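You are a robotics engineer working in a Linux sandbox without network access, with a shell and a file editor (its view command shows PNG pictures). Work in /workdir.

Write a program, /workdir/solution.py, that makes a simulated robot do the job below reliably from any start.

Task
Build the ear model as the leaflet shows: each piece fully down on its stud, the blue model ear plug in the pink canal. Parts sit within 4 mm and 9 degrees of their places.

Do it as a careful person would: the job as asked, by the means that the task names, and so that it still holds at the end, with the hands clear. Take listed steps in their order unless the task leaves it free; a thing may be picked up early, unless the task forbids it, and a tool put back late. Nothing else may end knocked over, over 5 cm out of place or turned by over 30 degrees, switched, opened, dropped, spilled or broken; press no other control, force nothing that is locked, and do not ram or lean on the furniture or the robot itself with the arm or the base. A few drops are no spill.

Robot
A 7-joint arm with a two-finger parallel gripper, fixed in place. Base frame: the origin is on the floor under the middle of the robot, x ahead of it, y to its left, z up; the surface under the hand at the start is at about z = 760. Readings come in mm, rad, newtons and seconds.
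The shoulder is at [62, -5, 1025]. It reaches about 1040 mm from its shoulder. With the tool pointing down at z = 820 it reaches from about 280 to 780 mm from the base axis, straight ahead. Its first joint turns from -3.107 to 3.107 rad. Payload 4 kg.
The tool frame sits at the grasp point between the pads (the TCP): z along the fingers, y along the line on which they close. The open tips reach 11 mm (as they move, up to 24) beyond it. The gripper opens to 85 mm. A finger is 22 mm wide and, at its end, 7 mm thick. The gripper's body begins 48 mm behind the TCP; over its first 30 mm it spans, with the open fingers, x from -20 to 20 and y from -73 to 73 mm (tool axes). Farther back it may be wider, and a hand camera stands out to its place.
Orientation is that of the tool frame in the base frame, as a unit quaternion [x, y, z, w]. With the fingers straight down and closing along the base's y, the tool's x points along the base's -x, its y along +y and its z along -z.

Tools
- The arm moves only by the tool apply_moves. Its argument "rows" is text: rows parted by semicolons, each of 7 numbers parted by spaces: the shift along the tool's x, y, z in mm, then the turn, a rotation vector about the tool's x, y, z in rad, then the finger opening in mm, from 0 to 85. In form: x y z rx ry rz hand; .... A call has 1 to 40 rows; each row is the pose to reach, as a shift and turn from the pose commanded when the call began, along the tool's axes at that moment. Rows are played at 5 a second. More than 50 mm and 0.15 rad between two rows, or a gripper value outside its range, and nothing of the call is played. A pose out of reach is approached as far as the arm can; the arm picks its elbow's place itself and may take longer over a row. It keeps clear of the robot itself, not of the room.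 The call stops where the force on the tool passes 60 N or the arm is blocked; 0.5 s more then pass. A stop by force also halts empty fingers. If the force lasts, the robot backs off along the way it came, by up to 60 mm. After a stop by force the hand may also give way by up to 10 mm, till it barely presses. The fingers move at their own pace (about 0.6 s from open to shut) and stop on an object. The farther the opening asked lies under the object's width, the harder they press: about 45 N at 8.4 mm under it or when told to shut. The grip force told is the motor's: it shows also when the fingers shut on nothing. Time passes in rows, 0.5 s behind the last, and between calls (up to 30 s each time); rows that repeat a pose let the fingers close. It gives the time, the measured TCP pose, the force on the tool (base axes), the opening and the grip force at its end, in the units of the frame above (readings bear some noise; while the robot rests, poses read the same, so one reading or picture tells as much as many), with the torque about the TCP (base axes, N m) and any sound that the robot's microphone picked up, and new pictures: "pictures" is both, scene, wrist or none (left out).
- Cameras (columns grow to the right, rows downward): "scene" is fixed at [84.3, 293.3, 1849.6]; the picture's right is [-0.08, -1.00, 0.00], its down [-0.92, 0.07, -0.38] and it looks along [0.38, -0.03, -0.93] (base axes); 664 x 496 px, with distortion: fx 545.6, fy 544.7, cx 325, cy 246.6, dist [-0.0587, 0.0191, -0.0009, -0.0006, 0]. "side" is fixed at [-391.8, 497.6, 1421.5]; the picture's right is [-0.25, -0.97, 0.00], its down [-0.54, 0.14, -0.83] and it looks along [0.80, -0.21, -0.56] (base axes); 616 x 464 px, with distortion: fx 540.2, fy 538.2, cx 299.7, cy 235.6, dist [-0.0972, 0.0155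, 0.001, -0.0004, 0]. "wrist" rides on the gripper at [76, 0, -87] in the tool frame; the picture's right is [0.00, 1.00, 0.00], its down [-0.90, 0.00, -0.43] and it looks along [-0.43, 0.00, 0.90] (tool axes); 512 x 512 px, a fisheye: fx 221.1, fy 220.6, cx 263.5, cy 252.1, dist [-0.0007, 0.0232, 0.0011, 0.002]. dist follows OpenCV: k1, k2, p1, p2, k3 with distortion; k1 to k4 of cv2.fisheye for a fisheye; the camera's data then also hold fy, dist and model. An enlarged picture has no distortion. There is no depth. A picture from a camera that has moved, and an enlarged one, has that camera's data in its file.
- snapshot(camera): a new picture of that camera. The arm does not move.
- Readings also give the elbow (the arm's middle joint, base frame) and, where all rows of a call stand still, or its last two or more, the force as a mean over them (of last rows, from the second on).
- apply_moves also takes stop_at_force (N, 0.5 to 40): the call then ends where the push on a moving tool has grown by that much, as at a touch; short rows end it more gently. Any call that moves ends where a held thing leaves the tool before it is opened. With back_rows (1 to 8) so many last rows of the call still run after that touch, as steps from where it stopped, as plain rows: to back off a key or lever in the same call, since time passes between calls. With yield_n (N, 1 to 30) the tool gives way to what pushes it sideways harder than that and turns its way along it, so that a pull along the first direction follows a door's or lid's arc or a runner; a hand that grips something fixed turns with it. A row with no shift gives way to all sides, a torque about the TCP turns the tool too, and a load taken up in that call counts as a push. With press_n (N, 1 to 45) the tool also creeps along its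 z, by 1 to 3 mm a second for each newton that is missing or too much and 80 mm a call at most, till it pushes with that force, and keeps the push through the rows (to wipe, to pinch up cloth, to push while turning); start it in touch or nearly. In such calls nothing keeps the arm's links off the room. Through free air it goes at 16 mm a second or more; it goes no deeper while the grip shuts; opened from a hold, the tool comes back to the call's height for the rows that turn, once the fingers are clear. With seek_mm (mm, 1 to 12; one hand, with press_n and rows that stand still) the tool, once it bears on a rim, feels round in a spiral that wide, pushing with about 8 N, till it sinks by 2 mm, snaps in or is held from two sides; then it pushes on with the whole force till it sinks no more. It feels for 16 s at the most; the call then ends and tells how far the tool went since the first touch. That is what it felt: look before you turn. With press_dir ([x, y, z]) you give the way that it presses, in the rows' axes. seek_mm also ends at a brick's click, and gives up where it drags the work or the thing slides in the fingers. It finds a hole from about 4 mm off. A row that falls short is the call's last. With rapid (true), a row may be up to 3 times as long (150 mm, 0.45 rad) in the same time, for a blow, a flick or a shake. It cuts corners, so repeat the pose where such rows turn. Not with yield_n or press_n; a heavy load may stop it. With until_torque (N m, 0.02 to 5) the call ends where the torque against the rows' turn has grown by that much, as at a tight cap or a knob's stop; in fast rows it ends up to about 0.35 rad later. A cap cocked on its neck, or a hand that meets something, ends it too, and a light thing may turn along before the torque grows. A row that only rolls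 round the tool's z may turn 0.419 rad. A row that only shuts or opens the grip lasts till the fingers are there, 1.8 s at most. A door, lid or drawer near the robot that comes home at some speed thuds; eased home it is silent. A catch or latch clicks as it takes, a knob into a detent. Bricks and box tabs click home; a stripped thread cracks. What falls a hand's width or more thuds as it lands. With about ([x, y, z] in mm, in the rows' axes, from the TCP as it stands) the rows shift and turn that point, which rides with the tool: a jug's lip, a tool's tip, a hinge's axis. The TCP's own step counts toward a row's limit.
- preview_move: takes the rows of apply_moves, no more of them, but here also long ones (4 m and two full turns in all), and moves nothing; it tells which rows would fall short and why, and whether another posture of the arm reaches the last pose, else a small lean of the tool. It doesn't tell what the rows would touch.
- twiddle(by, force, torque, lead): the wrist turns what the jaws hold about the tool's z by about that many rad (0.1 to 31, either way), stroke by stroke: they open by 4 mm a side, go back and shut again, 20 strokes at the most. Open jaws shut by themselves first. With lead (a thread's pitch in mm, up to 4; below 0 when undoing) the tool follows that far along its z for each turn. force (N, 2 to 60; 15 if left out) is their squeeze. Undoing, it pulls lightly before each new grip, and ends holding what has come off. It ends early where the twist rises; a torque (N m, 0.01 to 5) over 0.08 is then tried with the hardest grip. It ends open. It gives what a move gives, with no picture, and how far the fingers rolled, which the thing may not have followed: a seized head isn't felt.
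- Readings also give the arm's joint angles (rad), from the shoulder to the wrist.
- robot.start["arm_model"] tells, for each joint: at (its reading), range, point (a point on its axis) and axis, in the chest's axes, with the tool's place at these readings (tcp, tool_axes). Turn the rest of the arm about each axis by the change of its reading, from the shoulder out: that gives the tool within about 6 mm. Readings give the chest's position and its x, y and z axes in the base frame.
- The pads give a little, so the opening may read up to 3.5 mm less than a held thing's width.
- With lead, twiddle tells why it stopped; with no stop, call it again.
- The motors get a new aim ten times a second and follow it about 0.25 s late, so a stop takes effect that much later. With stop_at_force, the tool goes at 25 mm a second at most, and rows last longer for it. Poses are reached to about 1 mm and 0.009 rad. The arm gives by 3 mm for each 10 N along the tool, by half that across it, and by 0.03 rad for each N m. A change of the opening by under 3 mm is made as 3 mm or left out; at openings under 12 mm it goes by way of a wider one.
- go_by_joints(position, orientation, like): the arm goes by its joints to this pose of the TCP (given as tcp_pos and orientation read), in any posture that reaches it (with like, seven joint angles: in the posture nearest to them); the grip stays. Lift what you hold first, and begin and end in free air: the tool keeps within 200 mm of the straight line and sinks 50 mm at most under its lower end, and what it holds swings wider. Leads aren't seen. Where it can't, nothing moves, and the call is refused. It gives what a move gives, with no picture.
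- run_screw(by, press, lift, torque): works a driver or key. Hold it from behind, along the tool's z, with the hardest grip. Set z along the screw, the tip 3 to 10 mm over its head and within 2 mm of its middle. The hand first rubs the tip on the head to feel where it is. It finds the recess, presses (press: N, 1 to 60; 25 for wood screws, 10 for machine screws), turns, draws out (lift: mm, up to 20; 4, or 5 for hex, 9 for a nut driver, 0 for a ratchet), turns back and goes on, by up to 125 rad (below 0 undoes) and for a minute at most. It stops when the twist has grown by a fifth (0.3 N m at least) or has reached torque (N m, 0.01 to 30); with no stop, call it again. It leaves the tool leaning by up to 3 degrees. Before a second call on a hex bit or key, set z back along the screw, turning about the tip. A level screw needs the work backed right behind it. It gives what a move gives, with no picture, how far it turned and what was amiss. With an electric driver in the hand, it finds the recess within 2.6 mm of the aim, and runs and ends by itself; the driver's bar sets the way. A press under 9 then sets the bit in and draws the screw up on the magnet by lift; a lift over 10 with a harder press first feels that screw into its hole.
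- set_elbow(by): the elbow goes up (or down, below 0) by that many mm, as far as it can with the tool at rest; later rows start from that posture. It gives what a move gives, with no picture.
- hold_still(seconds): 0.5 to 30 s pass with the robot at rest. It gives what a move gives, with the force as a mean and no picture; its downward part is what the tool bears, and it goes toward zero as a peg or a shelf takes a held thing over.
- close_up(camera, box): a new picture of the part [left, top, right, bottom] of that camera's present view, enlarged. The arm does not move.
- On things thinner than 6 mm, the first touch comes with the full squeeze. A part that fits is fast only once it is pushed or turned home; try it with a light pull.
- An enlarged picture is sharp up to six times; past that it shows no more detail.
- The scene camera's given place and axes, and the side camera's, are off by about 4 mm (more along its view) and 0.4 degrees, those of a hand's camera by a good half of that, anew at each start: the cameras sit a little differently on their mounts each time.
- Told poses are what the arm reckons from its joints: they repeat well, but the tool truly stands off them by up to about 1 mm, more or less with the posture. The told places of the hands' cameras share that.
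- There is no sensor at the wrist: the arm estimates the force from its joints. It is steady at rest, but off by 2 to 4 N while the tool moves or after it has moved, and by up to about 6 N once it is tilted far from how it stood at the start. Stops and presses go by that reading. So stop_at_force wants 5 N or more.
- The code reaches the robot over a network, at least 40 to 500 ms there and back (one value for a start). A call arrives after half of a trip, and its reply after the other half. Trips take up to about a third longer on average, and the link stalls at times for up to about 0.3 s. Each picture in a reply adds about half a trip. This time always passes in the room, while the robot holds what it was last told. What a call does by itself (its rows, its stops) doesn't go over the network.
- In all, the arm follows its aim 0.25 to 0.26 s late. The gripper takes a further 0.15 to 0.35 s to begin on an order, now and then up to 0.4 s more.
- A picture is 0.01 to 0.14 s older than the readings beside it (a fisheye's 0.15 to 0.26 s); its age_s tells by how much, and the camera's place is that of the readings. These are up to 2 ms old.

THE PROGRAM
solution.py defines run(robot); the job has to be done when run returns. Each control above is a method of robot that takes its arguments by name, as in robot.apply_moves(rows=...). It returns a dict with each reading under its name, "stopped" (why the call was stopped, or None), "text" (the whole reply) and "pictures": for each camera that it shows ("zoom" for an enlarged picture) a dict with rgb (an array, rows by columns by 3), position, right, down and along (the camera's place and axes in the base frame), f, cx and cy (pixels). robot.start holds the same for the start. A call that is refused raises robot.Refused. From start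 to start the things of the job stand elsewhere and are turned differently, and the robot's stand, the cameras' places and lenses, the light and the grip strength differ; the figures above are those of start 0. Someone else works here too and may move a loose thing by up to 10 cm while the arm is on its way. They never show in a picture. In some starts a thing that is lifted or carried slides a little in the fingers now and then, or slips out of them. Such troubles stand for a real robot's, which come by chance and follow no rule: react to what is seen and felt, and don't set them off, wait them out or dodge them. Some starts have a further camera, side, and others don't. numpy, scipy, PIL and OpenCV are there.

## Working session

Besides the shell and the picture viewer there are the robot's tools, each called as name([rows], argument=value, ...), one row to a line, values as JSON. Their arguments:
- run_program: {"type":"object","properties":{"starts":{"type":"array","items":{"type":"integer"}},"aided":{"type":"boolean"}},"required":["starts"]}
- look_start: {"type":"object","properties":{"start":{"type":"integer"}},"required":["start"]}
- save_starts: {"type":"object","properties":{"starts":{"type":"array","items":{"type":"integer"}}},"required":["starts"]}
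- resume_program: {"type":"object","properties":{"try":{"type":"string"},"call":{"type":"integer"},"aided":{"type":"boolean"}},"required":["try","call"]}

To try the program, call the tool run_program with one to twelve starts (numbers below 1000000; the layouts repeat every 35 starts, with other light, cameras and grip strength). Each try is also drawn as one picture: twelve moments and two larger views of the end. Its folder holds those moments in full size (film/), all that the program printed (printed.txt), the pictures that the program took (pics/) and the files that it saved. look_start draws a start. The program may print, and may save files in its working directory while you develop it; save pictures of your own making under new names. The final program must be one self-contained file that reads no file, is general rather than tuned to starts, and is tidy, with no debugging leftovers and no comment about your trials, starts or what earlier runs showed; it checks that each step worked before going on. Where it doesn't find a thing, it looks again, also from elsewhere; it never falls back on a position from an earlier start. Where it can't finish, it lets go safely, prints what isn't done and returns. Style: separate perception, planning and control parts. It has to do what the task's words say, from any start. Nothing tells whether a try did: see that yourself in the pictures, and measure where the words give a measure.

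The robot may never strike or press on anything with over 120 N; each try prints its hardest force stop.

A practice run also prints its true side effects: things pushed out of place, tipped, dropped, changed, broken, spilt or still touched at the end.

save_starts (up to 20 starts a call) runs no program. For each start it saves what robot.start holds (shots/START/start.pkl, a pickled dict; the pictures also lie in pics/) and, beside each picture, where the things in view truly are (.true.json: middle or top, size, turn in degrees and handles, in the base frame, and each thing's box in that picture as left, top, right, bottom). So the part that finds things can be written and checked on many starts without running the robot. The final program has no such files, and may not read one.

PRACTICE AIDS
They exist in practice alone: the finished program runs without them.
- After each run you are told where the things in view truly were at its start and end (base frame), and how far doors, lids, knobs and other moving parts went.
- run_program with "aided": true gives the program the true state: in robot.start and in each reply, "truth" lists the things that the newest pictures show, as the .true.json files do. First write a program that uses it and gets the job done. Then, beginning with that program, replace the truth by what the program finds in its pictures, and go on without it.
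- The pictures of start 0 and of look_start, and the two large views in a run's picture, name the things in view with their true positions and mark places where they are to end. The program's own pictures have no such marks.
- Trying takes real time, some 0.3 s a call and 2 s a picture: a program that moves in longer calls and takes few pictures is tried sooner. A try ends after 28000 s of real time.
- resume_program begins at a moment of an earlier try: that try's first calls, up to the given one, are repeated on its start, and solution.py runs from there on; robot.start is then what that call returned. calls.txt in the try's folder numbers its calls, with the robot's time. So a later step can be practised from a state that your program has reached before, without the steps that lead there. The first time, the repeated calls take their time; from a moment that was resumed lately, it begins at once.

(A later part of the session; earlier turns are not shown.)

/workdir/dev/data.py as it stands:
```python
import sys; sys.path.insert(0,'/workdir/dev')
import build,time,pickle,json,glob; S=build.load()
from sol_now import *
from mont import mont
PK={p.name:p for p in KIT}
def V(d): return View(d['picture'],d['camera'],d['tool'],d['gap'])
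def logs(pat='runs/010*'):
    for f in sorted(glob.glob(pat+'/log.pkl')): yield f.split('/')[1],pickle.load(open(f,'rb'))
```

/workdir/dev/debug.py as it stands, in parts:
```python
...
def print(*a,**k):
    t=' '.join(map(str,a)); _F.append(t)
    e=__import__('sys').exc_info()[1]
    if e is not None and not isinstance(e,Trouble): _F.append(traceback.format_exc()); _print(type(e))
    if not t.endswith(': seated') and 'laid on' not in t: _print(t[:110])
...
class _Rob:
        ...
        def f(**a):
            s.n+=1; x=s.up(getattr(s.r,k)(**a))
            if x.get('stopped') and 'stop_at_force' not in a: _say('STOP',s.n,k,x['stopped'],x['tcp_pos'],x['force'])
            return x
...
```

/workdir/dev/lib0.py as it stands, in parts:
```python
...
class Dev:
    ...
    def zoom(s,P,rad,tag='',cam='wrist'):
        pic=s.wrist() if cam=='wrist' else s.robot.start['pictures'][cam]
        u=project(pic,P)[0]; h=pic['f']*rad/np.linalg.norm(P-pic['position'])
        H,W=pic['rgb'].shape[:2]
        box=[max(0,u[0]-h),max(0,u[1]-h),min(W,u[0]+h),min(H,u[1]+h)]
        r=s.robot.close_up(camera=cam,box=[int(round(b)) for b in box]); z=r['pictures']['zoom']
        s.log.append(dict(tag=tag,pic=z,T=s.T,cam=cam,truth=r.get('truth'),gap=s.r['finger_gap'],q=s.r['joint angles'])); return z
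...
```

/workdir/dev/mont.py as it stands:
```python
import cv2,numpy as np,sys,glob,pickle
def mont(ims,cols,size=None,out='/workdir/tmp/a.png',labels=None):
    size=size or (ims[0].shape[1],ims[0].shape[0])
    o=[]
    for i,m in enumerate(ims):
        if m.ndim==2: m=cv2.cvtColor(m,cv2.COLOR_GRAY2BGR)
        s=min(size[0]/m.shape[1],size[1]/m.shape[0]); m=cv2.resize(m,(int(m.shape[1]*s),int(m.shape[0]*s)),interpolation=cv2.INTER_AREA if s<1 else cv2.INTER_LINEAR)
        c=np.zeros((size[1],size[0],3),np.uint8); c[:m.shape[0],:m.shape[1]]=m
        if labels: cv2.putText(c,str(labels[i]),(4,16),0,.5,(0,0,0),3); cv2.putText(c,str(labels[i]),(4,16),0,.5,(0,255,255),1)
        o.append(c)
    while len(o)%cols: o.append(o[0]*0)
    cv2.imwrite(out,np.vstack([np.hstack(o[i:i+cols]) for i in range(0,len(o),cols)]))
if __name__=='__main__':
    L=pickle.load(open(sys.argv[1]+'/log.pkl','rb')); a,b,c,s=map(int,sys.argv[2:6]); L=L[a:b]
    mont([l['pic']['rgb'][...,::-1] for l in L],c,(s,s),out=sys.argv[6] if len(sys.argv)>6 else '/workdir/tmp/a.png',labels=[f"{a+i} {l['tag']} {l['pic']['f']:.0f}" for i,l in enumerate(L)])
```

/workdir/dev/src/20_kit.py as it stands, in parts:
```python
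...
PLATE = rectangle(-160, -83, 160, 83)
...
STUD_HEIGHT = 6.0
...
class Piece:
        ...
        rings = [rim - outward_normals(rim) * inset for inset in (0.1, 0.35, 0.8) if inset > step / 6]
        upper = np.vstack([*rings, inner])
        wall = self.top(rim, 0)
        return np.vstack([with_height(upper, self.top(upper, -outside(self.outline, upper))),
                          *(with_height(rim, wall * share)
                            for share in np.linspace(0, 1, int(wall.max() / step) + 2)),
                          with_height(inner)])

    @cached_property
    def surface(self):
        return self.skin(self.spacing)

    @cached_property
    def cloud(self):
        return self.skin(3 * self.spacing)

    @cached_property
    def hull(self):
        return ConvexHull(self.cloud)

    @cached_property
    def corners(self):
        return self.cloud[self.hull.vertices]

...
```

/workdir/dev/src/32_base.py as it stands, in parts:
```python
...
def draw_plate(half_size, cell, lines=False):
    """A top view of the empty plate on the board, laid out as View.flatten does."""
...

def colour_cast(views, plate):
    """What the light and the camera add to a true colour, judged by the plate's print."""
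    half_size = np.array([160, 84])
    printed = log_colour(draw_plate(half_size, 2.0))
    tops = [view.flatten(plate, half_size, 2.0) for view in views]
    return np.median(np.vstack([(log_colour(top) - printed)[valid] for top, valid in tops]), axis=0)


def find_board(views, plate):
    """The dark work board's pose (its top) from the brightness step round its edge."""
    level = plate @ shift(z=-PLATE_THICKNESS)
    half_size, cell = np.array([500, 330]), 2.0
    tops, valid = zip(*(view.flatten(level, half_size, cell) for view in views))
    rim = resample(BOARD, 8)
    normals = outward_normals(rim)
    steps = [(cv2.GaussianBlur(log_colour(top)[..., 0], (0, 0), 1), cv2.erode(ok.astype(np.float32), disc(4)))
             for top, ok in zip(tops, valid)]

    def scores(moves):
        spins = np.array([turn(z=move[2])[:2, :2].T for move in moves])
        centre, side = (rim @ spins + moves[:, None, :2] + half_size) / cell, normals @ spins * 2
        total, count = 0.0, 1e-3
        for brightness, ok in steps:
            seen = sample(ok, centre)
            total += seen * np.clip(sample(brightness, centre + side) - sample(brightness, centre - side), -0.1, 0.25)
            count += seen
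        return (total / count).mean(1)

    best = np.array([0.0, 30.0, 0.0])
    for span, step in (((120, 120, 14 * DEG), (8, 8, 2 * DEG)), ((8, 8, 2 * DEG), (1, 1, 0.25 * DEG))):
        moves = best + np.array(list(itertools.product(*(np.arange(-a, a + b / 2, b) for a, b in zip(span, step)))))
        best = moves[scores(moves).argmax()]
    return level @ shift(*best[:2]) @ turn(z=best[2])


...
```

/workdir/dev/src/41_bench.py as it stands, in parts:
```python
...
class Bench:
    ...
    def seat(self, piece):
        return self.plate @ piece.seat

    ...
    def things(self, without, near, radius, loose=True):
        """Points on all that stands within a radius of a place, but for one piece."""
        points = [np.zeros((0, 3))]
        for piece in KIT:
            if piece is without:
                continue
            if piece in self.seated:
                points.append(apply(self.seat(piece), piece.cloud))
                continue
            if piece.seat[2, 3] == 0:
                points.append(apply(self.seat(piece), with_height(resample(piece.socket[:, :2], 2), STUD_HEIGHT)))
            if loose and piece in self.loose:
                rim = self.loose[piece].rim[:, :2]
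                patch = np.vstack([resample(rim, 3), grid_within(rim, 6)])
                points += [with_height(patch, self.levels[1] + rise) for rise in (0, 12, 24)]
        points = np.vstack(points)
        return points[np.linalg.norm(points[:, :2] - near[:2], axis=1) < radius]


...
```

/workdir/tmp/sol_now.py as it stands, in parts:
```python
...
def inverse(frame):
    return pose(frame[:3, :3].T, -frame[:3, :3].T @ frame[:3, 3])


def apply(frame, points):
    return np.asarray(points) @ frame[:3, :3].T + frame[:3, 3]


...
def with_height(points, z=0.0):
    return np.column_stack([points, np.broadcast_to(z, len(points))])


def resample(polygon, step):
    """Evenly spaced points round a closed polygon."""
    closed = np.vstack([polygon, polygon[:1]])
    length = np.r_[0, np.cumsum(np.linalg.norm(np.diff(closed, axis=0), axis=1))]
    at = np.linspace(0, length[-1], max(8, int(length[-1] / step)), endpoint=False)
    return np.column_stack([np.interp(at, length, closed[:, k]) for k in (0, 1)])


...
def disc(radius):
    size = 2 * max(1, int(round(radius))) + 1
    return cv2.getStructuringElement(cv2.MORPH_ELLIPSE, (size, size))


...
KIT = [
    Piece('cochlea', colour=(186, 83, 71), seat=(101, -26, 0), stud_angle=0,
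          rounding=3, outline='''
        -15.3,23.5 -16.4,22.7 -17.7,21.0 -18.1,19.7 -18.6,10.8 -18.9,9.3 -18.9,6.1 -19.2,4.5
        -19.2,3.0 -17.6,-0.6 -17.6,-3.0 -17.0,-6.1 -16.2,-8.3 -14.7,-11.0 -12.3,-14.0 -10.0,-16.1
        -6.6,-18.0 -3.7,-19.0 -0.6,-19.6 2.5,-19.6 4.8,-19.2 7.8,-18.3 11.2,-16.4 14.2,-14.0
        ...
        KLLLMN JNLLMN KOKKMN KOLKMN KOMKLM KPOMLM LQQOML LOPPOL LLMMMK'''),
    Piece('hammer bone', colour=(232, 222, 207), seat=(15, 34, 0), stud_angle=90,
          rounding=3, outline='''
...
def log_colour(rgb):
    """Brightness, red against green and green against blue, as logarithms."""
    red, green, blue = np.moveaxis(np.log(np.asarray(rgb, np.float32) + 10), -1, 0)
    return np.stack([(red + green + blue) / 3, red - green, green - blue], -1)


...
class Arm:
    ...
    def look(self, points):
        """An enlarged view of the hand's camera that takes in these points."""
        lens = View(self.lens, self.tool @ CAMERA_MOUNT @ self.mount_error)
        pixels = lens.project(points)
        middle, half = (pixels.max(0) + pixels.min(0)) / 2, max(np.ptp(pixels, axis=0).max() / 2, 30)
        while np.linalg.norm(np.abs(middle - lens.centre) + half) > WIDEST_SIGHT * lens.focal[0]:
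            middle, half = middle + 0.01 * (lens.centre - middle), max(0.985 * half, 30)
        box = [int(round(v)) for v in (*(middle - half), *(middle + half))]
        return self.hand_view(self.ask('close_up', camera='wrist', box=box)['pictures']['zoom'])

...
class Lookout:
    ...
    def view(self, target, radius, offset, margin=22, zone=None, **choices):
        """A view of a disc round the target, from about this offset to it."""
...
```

```bash
cd /workdir && ls runs/017_start110/pics | grep png | sed -n '1,12p' | tr '\n' ' '; awk '$1<=507' runs/017_start110/calls.txt | grep -cE "close_up|snapshot"; python - <<'EOF'
import sys,glob,cv2; sys.path.insert(0,'dev')
from mont import mont
fs=sorted(glob.glob('runs/017_start110/pics/*zoom.png'),key=lambda f:int(f.split('/')[-1].split('_')[0]))
calls=[int(l.split()[0]) for l in open('runs/017_start110/calls.txt') if 'close_up' in l]
print(len(fs),len(calls))
k=calls.index(505)
mont([cv2.imread(f) for f in fs[k:k+2]],2,(600,600),labels=[f.split('/')[-1] for f in fs[k:k+2]]); print(cv2.imread(fs[k]).shape)
EOF
```

```text
000_scene.png 000_side.png 000_wrist.png 002_scene.png 003_wrist.png 004_side.png 006_zoom.png 009_zoom.png 011_zoom.png 017_zoom.png 019_zoom.png 025_zoom.png 132
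548 548
(512, 512, 3)
```

View /workdir/tmp/a.png

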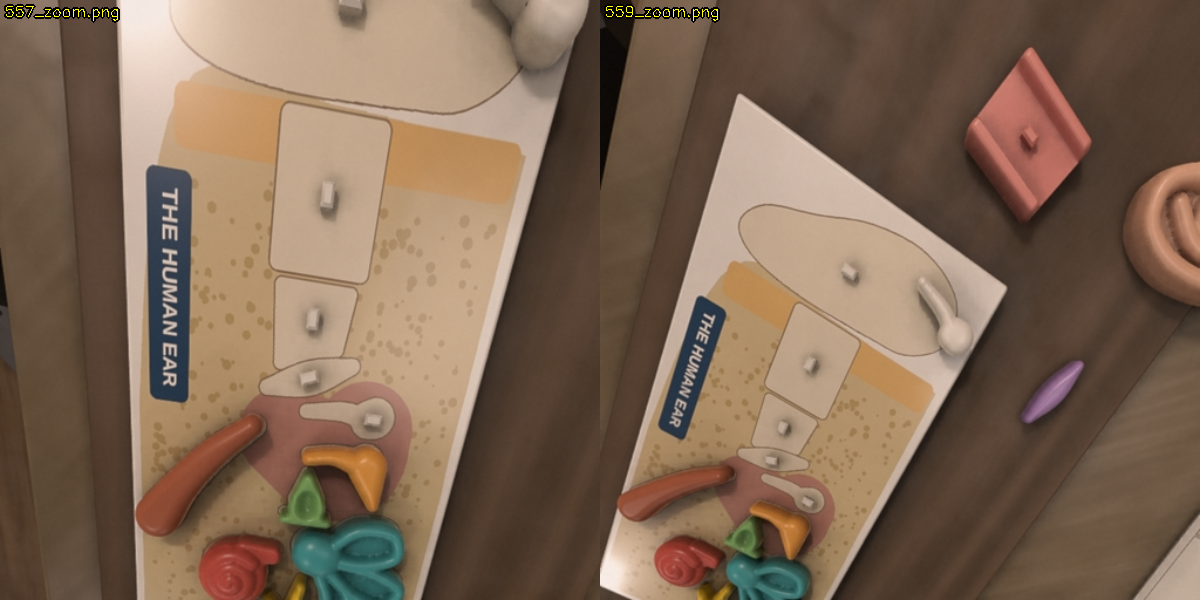

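```bash
cd /workdir && python - <<'EOF'
def sub(path, old, new):
    s=open(path).read(); assert s.count(old)==1,(path,old,s.count(old)); open(path,'w').write(s.replace(old,new))
Bs='dev/src/32_base.py'
s=open(Bs).read(); a=s.index('def colour_cast'); b=s.index('def find_board')
s=s[:a]+'''class PlatePhoto:
    """The empty plate as the hand's camera shows it, a cell to the mm."""
    HALF_SIZE = PLATE.max(0).astype(int)

    def __init__(self, views, plate):
        tops, valid = zip(*(self.flatten(view, plate) for view in views))
        colours = np.ma.median(np.ma.array(tops, mask=np.repeat(~np.array(valid)[..., None], 3, -1)), axis=0)
        printed = log_colour(draw_plate(self.HALF_SIZE, 1.0))
        self.cast = np.ma.median((colours - printed).reshape(-1, 3), axis=0).data
        self.colours = np.where(colours.mask, printed + self.cast, colours.data).astype(np.float32)

    def flatten(self, view, plate):
        top, valid = view.flatten(plate, self.HALF_SIZE, 1.0)
        return cv2.GaussianBlur(log_colour(top), (0, 0), 0.7), valid

    def spots(self, view, plate, points):
        """The cells in which these points show."""
        eye, points = (apply(inverse(plate), p) for p in (view.camera[:3, 3], points))
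        cells = (eye + (points - eye) * eye[2] / (eye[2] - points[:, 2:]))[:, :2] + self.HALF_SIZE
        cells = np.round(cells[(np.abs(cells - self.HALF_SIZE) < self.HALF_SIZE).all(1)]).astype(int)
        mask = np.zeros(self.colours.shape[:2], np.uint8)
        mask[cells[:, 1], cells[:, 0]] = 1
        return mask

    def changes(self, view, plate, placed):
        """How unlike the empty plate and the seated pieces each cell looks, from 0 to 1."""
        colours, valid = self.flatten(view, plate)
        expected, standing = self.colours.copy(), np.zeros(valid.shape, np.uint8)
        for piece, frame in placed:
            spots = self.spots(view, plate, apply(frame, piece.surface))
            expected[spots > 0] = log_colour(piece.colour) + self.cast
            standing |= spots
        studs = self.spots(view, plate, np.vstack([apply(plate, piece.stud) for piece in KIT]))
        shaded = (cv2.dilate(standing, disc(7)) | cv2.dilate(studs, disc(4))) > 0
        away, plain = colours - expected, valid & ~shaded
        away[~plain] = np.median(away[plain], axis=0) if plain.any() else 0
        colours -= cv2.resize(ndimage.median_filter(away[::4, ::4], (17, 17, 1)), valid.shape[::-1])
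        excess = np.maximum(colours - cv2.dilate(expected, disc(1)), cv2.erode(expected, disc(1)) - colours)
        colourful = cv2.dilate(standing * np.abs(expected - self.cast)[..., 1:].max(-1), disc(3))
        change = np.maximum(excess[..., 0] / 0.07 * ~shaded, excess[..., 1:].max(-1) / (0.035 + 0.3 * colourful))
        valid[[0, 1, -2, -1]] = valid[:, [0, 1, -2, -1]] = False
        return cv2.morphologyEx(np.clip(change - 0.7, 0, 1) * valid, cv2.MORPH_OPEN, disc(1))

    def strays(self, view, plate, placed, piece):
        """Places where something of a piece's size lies on the plate, each with how much changed."""
        window = disc(min(piece.radius, 30)).astype(np.float32)
        changes = self.changes(view, plate, placed).astype(np.float32)
        cells = np.stack(np.indices(changes.shape)[::-1], -1)
        for _ in range(3):
            amounts = cv2.filter2D(changes, -1, window, borderType=cv2.BORDER_CONSTANT)
            near = np.linalg.norm(cells - cv2.minMaxLoc(amounts)[3], axis=2) < piece.radius + 6
            if amounts.max() > 0.1 * piece.area:
                middle = np.average(cells[near], axis=0, weights=changes[near]) - self.HALF_SIZE
                yield apply(plate, (*middle, 0)), min(amounts.max() / piece.area, 1.0)
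            changes[near] = 0


'''+s[b:]
open(Bs,'w').write(s)
sub('dev/src/20_kit.py','''    @cached_property
    def hull(self):''','''    @cached_property
    def stud(self):
        """Points on the stud that takes this piece, in the model frame."""
        rim = resample(self.socket[:, :2], 1.0)
        return apply(self.seat, np.vstack([with_height(rim, STUD_HEIGHT * share) for share in (0.5, 1)]))

    @cached_property
    def hull(self):''')
sub('dev/src/41_bench.py',"points.append(apply(self.seat(piece), with_height(resample(piece.socket[:, :2], 2), STUD_HEIGHT)))","points.append(apply(self.plate, piece.stud))")
EOF
cat > dev/t_stray.py <<'EOF'
import sys; sys.path.insert(0,'/workdir/dev')
from data import *
ims=[];lab=[]
for n,L in logs(sys.argv[1]):
    c=[e for e in L if e['tag']=='calib'][0]; ph=PlatePhoto([V(d) for d in c['views']],c['fit'])
    for i,e in enumerate(L):
        if e['tag']=='plate' and np.linalg.norm(e['views'][0]['camera'][:3,3]-e['start'][:3,3])>200 and eval(sys.argv[2]):
            seated=[x for x in L[i:] if 'seated' in x][0]['seated'] if any('seated' in x for x in L[i:]) else [p.name for p in KIT[:6]]
            v=V(e['views'][0]); pl=[(PK[k],e['fit']@PK[k].seat) for k in seated]; t=time.time()
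            ch=ph.changes(v,e['fit'],pl); top=v.flatten(e['fit'],ph.HALF_SIZE,1.)[0]
            print(n,i,[(np.round(p[:2]).tolist(),round(float(s),2)) for p,s in ph.strays(v,e['fit'],pl,PK['hammer bone'])],f'{time.time()-t:.2f}s')
            ims+=[top[...,::-1].copy(),(ch*255).astype(np.uint8)]; lab+=[f'{n[-3:]} {i}','']
mont(ims[:28],4,labels=lab)
EOF
rm -f tmp/a.png; python dev/t_stray.py 'runs/017*' 'i<64 or n[-3:]!="110"'
```

```text
017_start106 7 [([498.0, 127.0], 1.0), ([526.0, 169.0], 1.0), ([407.0, 132.0], 1.0)] 0.19s
017_start106 13 [([474.0, 141.0], 1.0), ([518.0, 163.0], 1.0), ([482.0, 220.0], 1.0)] 0.20s
017_start106 73 [([361.0, 301.0], 1.0), ([322.0, 229.0], 1.0), ([423.0, 248.0], 1.0)] 0.34s
017_start106 79 [([413.0, 215.0], 1.0), ([346.0, 192.0], 1.0), ([413.0, 278.0], 0.95)] 0.23s
017_start106 81 [([391.0, 146.0], 1.0), ([335.0, 207.0], 1.0), ([456.0, 130.0], 1.0)] 0.23s
017_start107 3 [([290.0, -161.0], 1.0), ([293.0, -404.0], 0.23), ([400.0, -148.0], 0.22)] 0.22s
017_start107 8 [([354.0, -362.0], 1.0), ([386.0, -338.0], 0.38), ([323.0, -320.0], 0.33)] 0.18s
017_start107 16 [([361.0, -338.0], 1.0), ([410.0, -285.0], 1.0), ([383.0, -373.0], 1.0)] 0.18s
017_start107 26 [([329.0, -338.0], 1.0), ([397.0, -324.0], 1.0), ([287.0, -144.0], 1.0)] 0.21s
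017_start107 33 [([354.0, -378.0], 1.0), ([344.0, -316.0], 1.0), ([409.0, -395.0], 0.38)] 0.19s
017_start107 79 [([378.0, -146.0], 1.0), ([301.0, -165.0], 1.0), ([393.0, -234.0], 1.0)] 0.21s
017_start107 85 [([358.0, -240.0], 1.0), ([294.0, -252.0], 1.0), ([309.0, -126.0], 1.0)] 0.21s
017_start107 87 [([357.0, -238.0], 1.0), ([308.0, -127.0], 1.0), ([294.0, -250.0], 1.0)] 0.21s
017_start107 89 [([325.0, -312.0], 1.0), ([384.0, -204.0], 1.0), ([298.0, -179.0], 1.0)] 0.21s
017_start108 5 [([273.0, -99.0], 1.0), ([385.0, -29.0], 1.0), ([328.0, -236.0], 1.0)] 0.21s
017_start108 10 [([341.0, -210.0], 1.0), ([299.0, -205.0], 1.0), ([273.0, -137.0], 1.0)] 0.18s
017_start108 16 [([359.0, -209.0], 1.0), ([319.0, -178.0], 1.0), ([387.0, -155.0], 1.0)] 0.18s
017_start108 30 [([343.0, -246.0], 1.0), ([283.0, -246.0], 1.0), ([336.0, -194.0], 1.0)] 0.18s
017_start108 76 [([369.0, 8.0], 1.0), ([288.0, -19.0], 1.0), ([377.0, -79.0], 1.0)] 0.21s
017_start108 82 [([345.0, -88.0], 1.0), ([278.0, -96.0], 1.0), ([368.0, -45.0], 0.95)] 0.21s
017_start108 84 [([387.0, -51.0], 1.0), ([272.0, -107.0], 1.0), ([315.0, -180.0], 1.0)] 0.22s
017_start109 13 [([461.0, 238.0], 1.0), ([407.0, 255.0], 1.0), ([480.0, 287.0], 1.0)] 0.18s
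017_start109 19 [([407.0, 223.0], 1.0), ([396.0, 284.0], 1.0), ([348.0, 247.0], 1.0)] 0.18s
017_start109 52 [([465.0, 322.0], 1.0), ([358.0, 243.0], 1.0), ([422.0, 233.0], 1.0)] 0.21s
017_start109 71 [([357.0, 253.0], 1.0), ([475.0, 313.0], 1.0), ([282.0, 334.0], 1.0)] 0.21s
017_start109 78 [([375.0, 316.0], 1.0), ([347.0, 348.0], 1.0), ([405.0, 375.0], 1.0)] 0.21s
017_start109 84 [([325.0, 411.0], 1.0), ([284.0, 336.0], 1.0), ([387.0, 358.0], 1.0)] 0.22s
017_start109 92 [([376.0, 322.0], 1.0), ([423.0, 354.0], 1.0), ([325.0, 279.0], 1.0)] 0.22s
017_start109 94 [([357.0, 247.0], 1.0), ([294.0, 320.0], 1.0), ([374.0, 392.0], 1.0)] 0.22s
017_start110 4 [([287.0, 258.0], 1.0), ([341.0, 191.0], 1.0), ([367.0, 317.0], 0.68)] 0.21s
017_start110 6 [([292.0, 253.0], 1.0), ([340.0, 190.0], 1.0), ([369.0, 319.0], 0.73)] 0.21s
017_start110 14 [([286.0, 258.0], 1.0), ([340.0, 190.0], 1.0), ([368.0, 318.0], 0.62)] 0.22s
017_start110 31 [([464.0, 168.0], 1.0), ([464.0, 226.0], 1.0), ([417.0, 184.0], 1.0)] 0.18s
017_start110 37 [([408.0, 156.0], 1.0), ([395.0, 213.0], 1.0), ([347.0, 184.0], 1.0)] 0.19s
017_start110 39 [([407.0, 156.0], 1.0), ([391.0, 214.0], 1.0), ([346.0, 183.0], 1.0)] 0.19s
017_start110 62 [([290.0, 255.0], 1.0), ([360.0, 346.0], 1.0), ([340.0, 190.0], 1.0)] 0.22s
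017_start110 63 [([291.0, 252.0], 1.0), ([421.0, 167.0], 1.0), ([475.0, 238.0], 1.0)] 0.21s
017_start111 13 [([348.0, -207.0], 1.0), ([328.0, -164.0], 1.0), ([392.0, -161.0], 1.0)] 0.18s
017_start111 21 [([298.0, -176.0], 1.0), ([332.0, -125.0], 1.0), ([282.0, -258.0], 1.0)] 0.18s
017_start111 71 [([367.0, 6.0], 1.0), ([289.0, -16.0], 1.0), ([376.0, -79.0], 1.0)] 0.20s
017_start111 79 [([345.0, -86.0], 1.0), ([277.0, -90.0], 1.0), ([391.0, -48.0], 1.0)] 0.20s
017_start111 81 [([312.0, -172.0], 1.0), ([284.0, -41.0], 1.0), ([280.0, -109.0], 1.0)] 0.21s
017_start112 7 [([388.0, -311.0], 1.0), ([344.0, -303.0], 1.0), ([330.0, -364.0], 1.0)] 0.18s
017_start112 15 [([370.0, -276.0], 1.0), ([414.0, -316.0], 1.0), ([435.0, -259.0], 1.0)] 0.19s
017_start112 21 [([343.0, -280.0], 1.0), ([379.0, -230.0], 1.0), ([329.0, -350.0], 1.0)] 0.19s
017_start112 75 [([397.0, -182.0], 1.0), ([430.0, -146.0], 1.0), ([344.0, -156.0], 0.93)] 0.22s
017_start112 77 [([433.0, -215.0], 1.0), ([333.0, -219.0], 1.0), ([436.0, -146.0], 1.0)] 0.23s
017_start113 5 [([531.0, 91.0], 1.0), ([497.0, 64.0], 1.0), ([571.0, 58.0], 0.83)] 0.20s
017_start113 13 [([544.0, 106.0], 1.0), ([490.0, 100.0], 1.0), ([522.0, 162.0], 1.0)] 0.19s
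017_start113 21 [([478.0, 83.0], 1.0), ([465.0, 144.0], 1.0), ([494.0, 42.0], 0.9)] 0.19s
017_start113 27 [([549.0, 66.0], 1.0), ([605.0, 95.0], 1.0), ([510.0, 103.0], 1.0)] 0.19s
017_start113 33 [([497.0, 122.0], 1.0), ([586.0, 106.0], 1.0), ([445.0, 97.0], 1.0)] 0.20s
017_start113 69 [([398.0, 262.0], 1.0), ([359.0, 188.0], 1.0), ([463.0, 212.0], 1.0)] 0.22s
017_start113 75 [([445.0, 187.0], 1.0), ([388.0, 162.0], 1.0), ([403.0, 304.0], 1.0)] 0.22s
017_start113 77 [([445.0, 244.0], 1.0), ([495.0, 192.0], 1.0), ([493.0, 95.0], 1.0)] 0.22s
017_start114 5 [([327.0, -192.0], 1.0), ([295.0, -250.0], 1.0), ([398.0, -250.0], 0.33)] 0.18s
017_start114 7 [([327.0, -192.0], 1.0), ([295.0, -252.0], 1.0), ([355.0, -161.0], 0.33)] 0.18s
017_start114 19 [([298.0, -176.0], 1.0), ([335.0, -125.0], 1.0), ([278.0, -259.0], 1.0)] 0.19s
017_start114 69 [([364.0, 5.0], 1.0), ([289.0, -18.0], 1.0), ([381.0, -80.0], 1.0)] 0.22s
017_start114 75 [([344.0, -88.0], 1.0), ([384.0, -43.0], 1.0), ([280.0, -96.0], 1.0)] 0.22s
017_start114 77 [([344.0, -86.0], 1.0), ([384.0, -43.0], 1.0), ([281.0, -94.0], 1.0)] 0.23s
017_start114 79 [([344.0, -84.0], 1.0), ([384.0, -43.0], 1.0), ([281.0, -91.0], 1.0)] 0.22s
017_start114 81 [([315.0, -180.0], 1.0), ([284.0, -30.0], 1.0), ([373.0, -51.0], 1.0)] 0.23s
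017_start115 5 [([393.0, -161.0], 1.0), ([335.0, -208.0], 1.0), ([449.0, -126.0], 1.0)] 0.19s
017_start115 9 [([328.0, -58.0], 1.0), ([445.0, -108.0], 1.0), ([328.0, 32.0], 1.0)] 0.21s
017_start115 14 [([437.0, -148.0], 1.0), ([331.0, -106.0], 1.0), ([452.0, -199.0], 1.0)] 0.19s
017_start115 20 [([347.0, -130.0], 1.0), ([335.0, -205.0], 1.0), ([382.0, -77.0], 1.0)] 0.18s
017_start115 68 [([454.0, -96.0], 1.0), ([332.0, -66.0], 1.0), ([439.0, 5.0], 1.0)] 0.22s
017_start115 73 [([418.0, 58.0], 1.0), ([339.0, 32.0], 1.0), ([439.0, -19.0], 1.0)] 0.21s
017_start115 79 [([399.0, -35.0], 1.0), ([448.0, 1.0], 1.0), ([336.0, -7.0], 1.0)] 0.21s
017_start115 81 [([441.0, 1.0], 1.0), ([456.0, -100.0], 1.0), ([330.0, -61.0], 1.0)] 0.22s
017_start116 19 [([513.0, 190.0], 1.0), ([501.0, 251.0], 1.0), ([453.0, 218.0], 0.86)] 0.18s
017_start116 75 [([432.0, 368.0], 1.0), ([393.0, 298.0], 1.0), ([377.0, 341.0], 1.0)] 0.21s
017_start116 81 [([483.0, 289.0], 1.0), ([368.0, 333.0], 1.0), ([444.0, 234.0], 1.0)] 0.21s
017_start116 83 [([525.0, 203.0], 1.0), ([477.0, 354.0], 1.0), ([473.0, 209.0], 1.0)] 0.22s
017_start117 7 [([566.0, 127.0], 1.0), ([475.0, 136.0], 1.0), ([567.0, 58.0], 1.0)] 0.19s
017_start117 13 [([569.0, 134.0], 1.0), ([560.0, 192.0], 1.0), ([520.0, 145.0], 1.0)] 0.18s
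017_start117 19 [([512.0, 120.0], 1.0), ([453.0, 143.0], 1.0), ([502.0, 180.0], 1.0)] 0.19s
017_start117 69 [([431.0, 303.0], 1.0), ([393.0, 230.0], 1.0), ([497.0, 249.0], 1.0)] 0.22s
017_start117 71 [([431.0, 303.0], 1.0), ([392.0, 231.0], 1.0), ([496.0, 246.0], 1.0)] 0.22s
017_start117 79 [([483.0, 218.0], 1.0), ([435.0, 172.0], 1.0), ([491.0, 281.0], 1.0)] 0.21s
017_start117 81 [([457.0, 150.0], 1.0), ([414.0, 203.0], 1.0), ([528.0, 134.0], 1.0)] 0.22s
```

View /workdir/tmp/a.png

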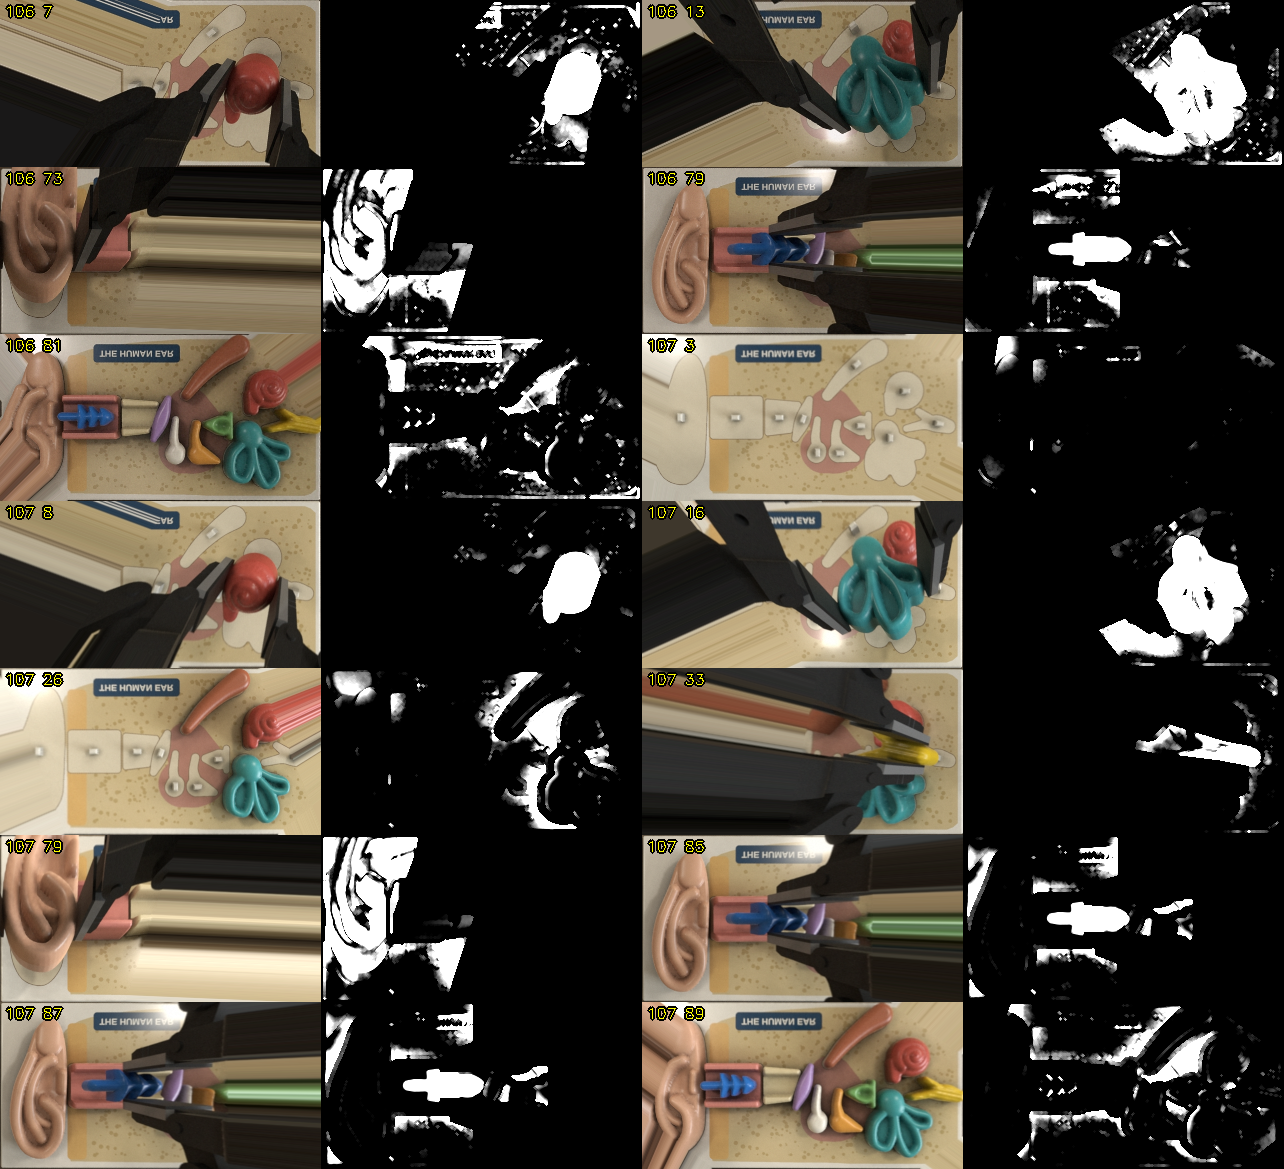

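```bash
cd /workdir && python - <<'EOF'
Bs='dev/src/32_base.py'
s=open(Bs).read(); a=s.index('class PlatePhoto'); b=s.index('def find_board')
s=s[:a]+'''def sharpness(colours):
    """How strong an edge each cell is on; soft shadows and sheen count little."""
    detail = (colours - cv2.GaussianBlur(colours, (0, 0), 2.5)) * (1, 2, 2)
    return np.linalg.norm(np.gradient(detail, axis=(0, 1)), axis=(0, 3)).astype(np.float32)


class PlatePhoto:
    """The empty plate as the hand's camera shows it, a cell to the mm."""
    HALF_SIZE = PLATE.max(0).astype(int)

    def __init__(self, views, plate):
        tops, valid = zip(*(self.flatten(view, plate) for view in views))
        colours = np.ma.median(np.ma.array(tops, mask=np.repeat(~np.array(valid)[..., None], 3, -1)), axis=0)
        printed = log_colour(draw_plate(self.HALF_SIZE, 1.0))
        self.cast = np.ma.median((colours - printed).reshape(-1, 3), axis=0).data
        self.edges = np.max([sharpness(top) * cv2.erode(ok.astype(np.uint8), disc(4)) for top, ok in zip(tops, valid)], axis=0)

    def flatten(self, view, plate):
        top, valid = view.flatten(plate, self.HALF_SIZE, 1.0)
        return cv2.GaussianBlur(log_colour(top), (0, 0), 0.7), valid

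    def spots(self, view, plate, points):
        """The cells in which these points show."""
        eye, points = (apply(inverse(plate), p) for p in (view.camera[:3, 3], points))
        cells = (eye + (points - eye) * eye[2] / (eye[2] - points[:, 2:]))[:, :2] + self.HALF_SIZE
        cells = np.round(cells[(np.abs(cells - self.HALF_SIZE) < self.HALF_SIZE).all(1)]).astype(int)
        mask = np.zeros(self.edges.shape, np.uint8)
        mask[cells[:, 1], cells[:, 0]] = 1
        return mask

    def changes(self, view, plate, placed):
        """Edges that are neither the print's nor a seated piece's, from 0 to 1."""
        colours, valid = self.flatten(view, plate)
        standing = np.vstack([apply(plate, piece.stud) for piece in KIT]
                             + [apply(frame, piece.surface) for piece, frame in placed])
        bare = cv2.erode(valid * (1 - self.spots(view, plate, standing)), disc(4), borderValue=0)
        return np.clip((sharpness(colours) - 1.2 * cv2.dilate(self.edges, disc(1))) / 0.01 - 0.4, 0, 1) * bare

    def strays(self, view, plate, placed, piece):
        """Places where something of a piece's size lies on the plate, each with how much changed."""
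        window = disc(min(piece.radius, 30)).astype(np.float32)
        changes = self.changes(view, plate, placed).astype(np.float32)
        cells = np.stack(np.indices(changes.shape)[::-1], -1)
        for _ in range(3):
            amounts = cv2.filter2D(changes, -1, window, borderType=cv2.BORDER_CONSTANT)
            near = np.linalg.norm(cells - cv2.minMaxLoc(amounts)[3], axis=2) < piece.radius + 6
            if amounts.max() > 0.03 * piece.area:
                middle = np.average(cells[near], axis=0, weights=changes[near]) - self.HALF_SIZE
                yield apply(plate, (*middle, 0)), min(amounts.max() / piece.area, 1.0)
            changes[near] = 0


'''+s[b:]
open(Bs,'w').write(s)
s=open('dev/t_stray.py').read().replace(">200 and eval",">200 and e['views'][0]['gap']>80 and eval").replace("else [p.name for p in KIT[:6]]","else [p.name for p in KIT[:6]]").replace("ims[:28]","ims[:20]")
open('dev/t_stray.py','w').write(s)
EOF
rm -f tmp/a.png; python dev/t_stray.py 'runs/017_start1*[5790]' 'i<63 and i>3 or n[-3:]=="107" and i<9'
```

```text
017_start107 3 [([414.0, -133.0], 0.04)] 0.14s
017_start107 26 [([334.0, -347.0], 0.11), ([278.0, -138.0], 0.06)] 0.21s
017_start109 52 [([413.0, 237.0], 0.16), ([429.0, 184.0], 0.1), ([354.0, 429.0], 0.09)] 0.19s
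017_start110 4 [] 0.14s
017_start110 6 [] 0.14s
017_start110 14 [] 0.15s
017_start110 62 [([356.0, 353.0], 0.39), ([415.0, 165.0], 0.19), ([485.0, 217.0], 0.07)] 0.16s
017_start115 9 [([435.0, -121.0], 0.24), ([445.0, 25.0], 0.12), ([347.0, 4.0], 0.1)] 0.15s
```

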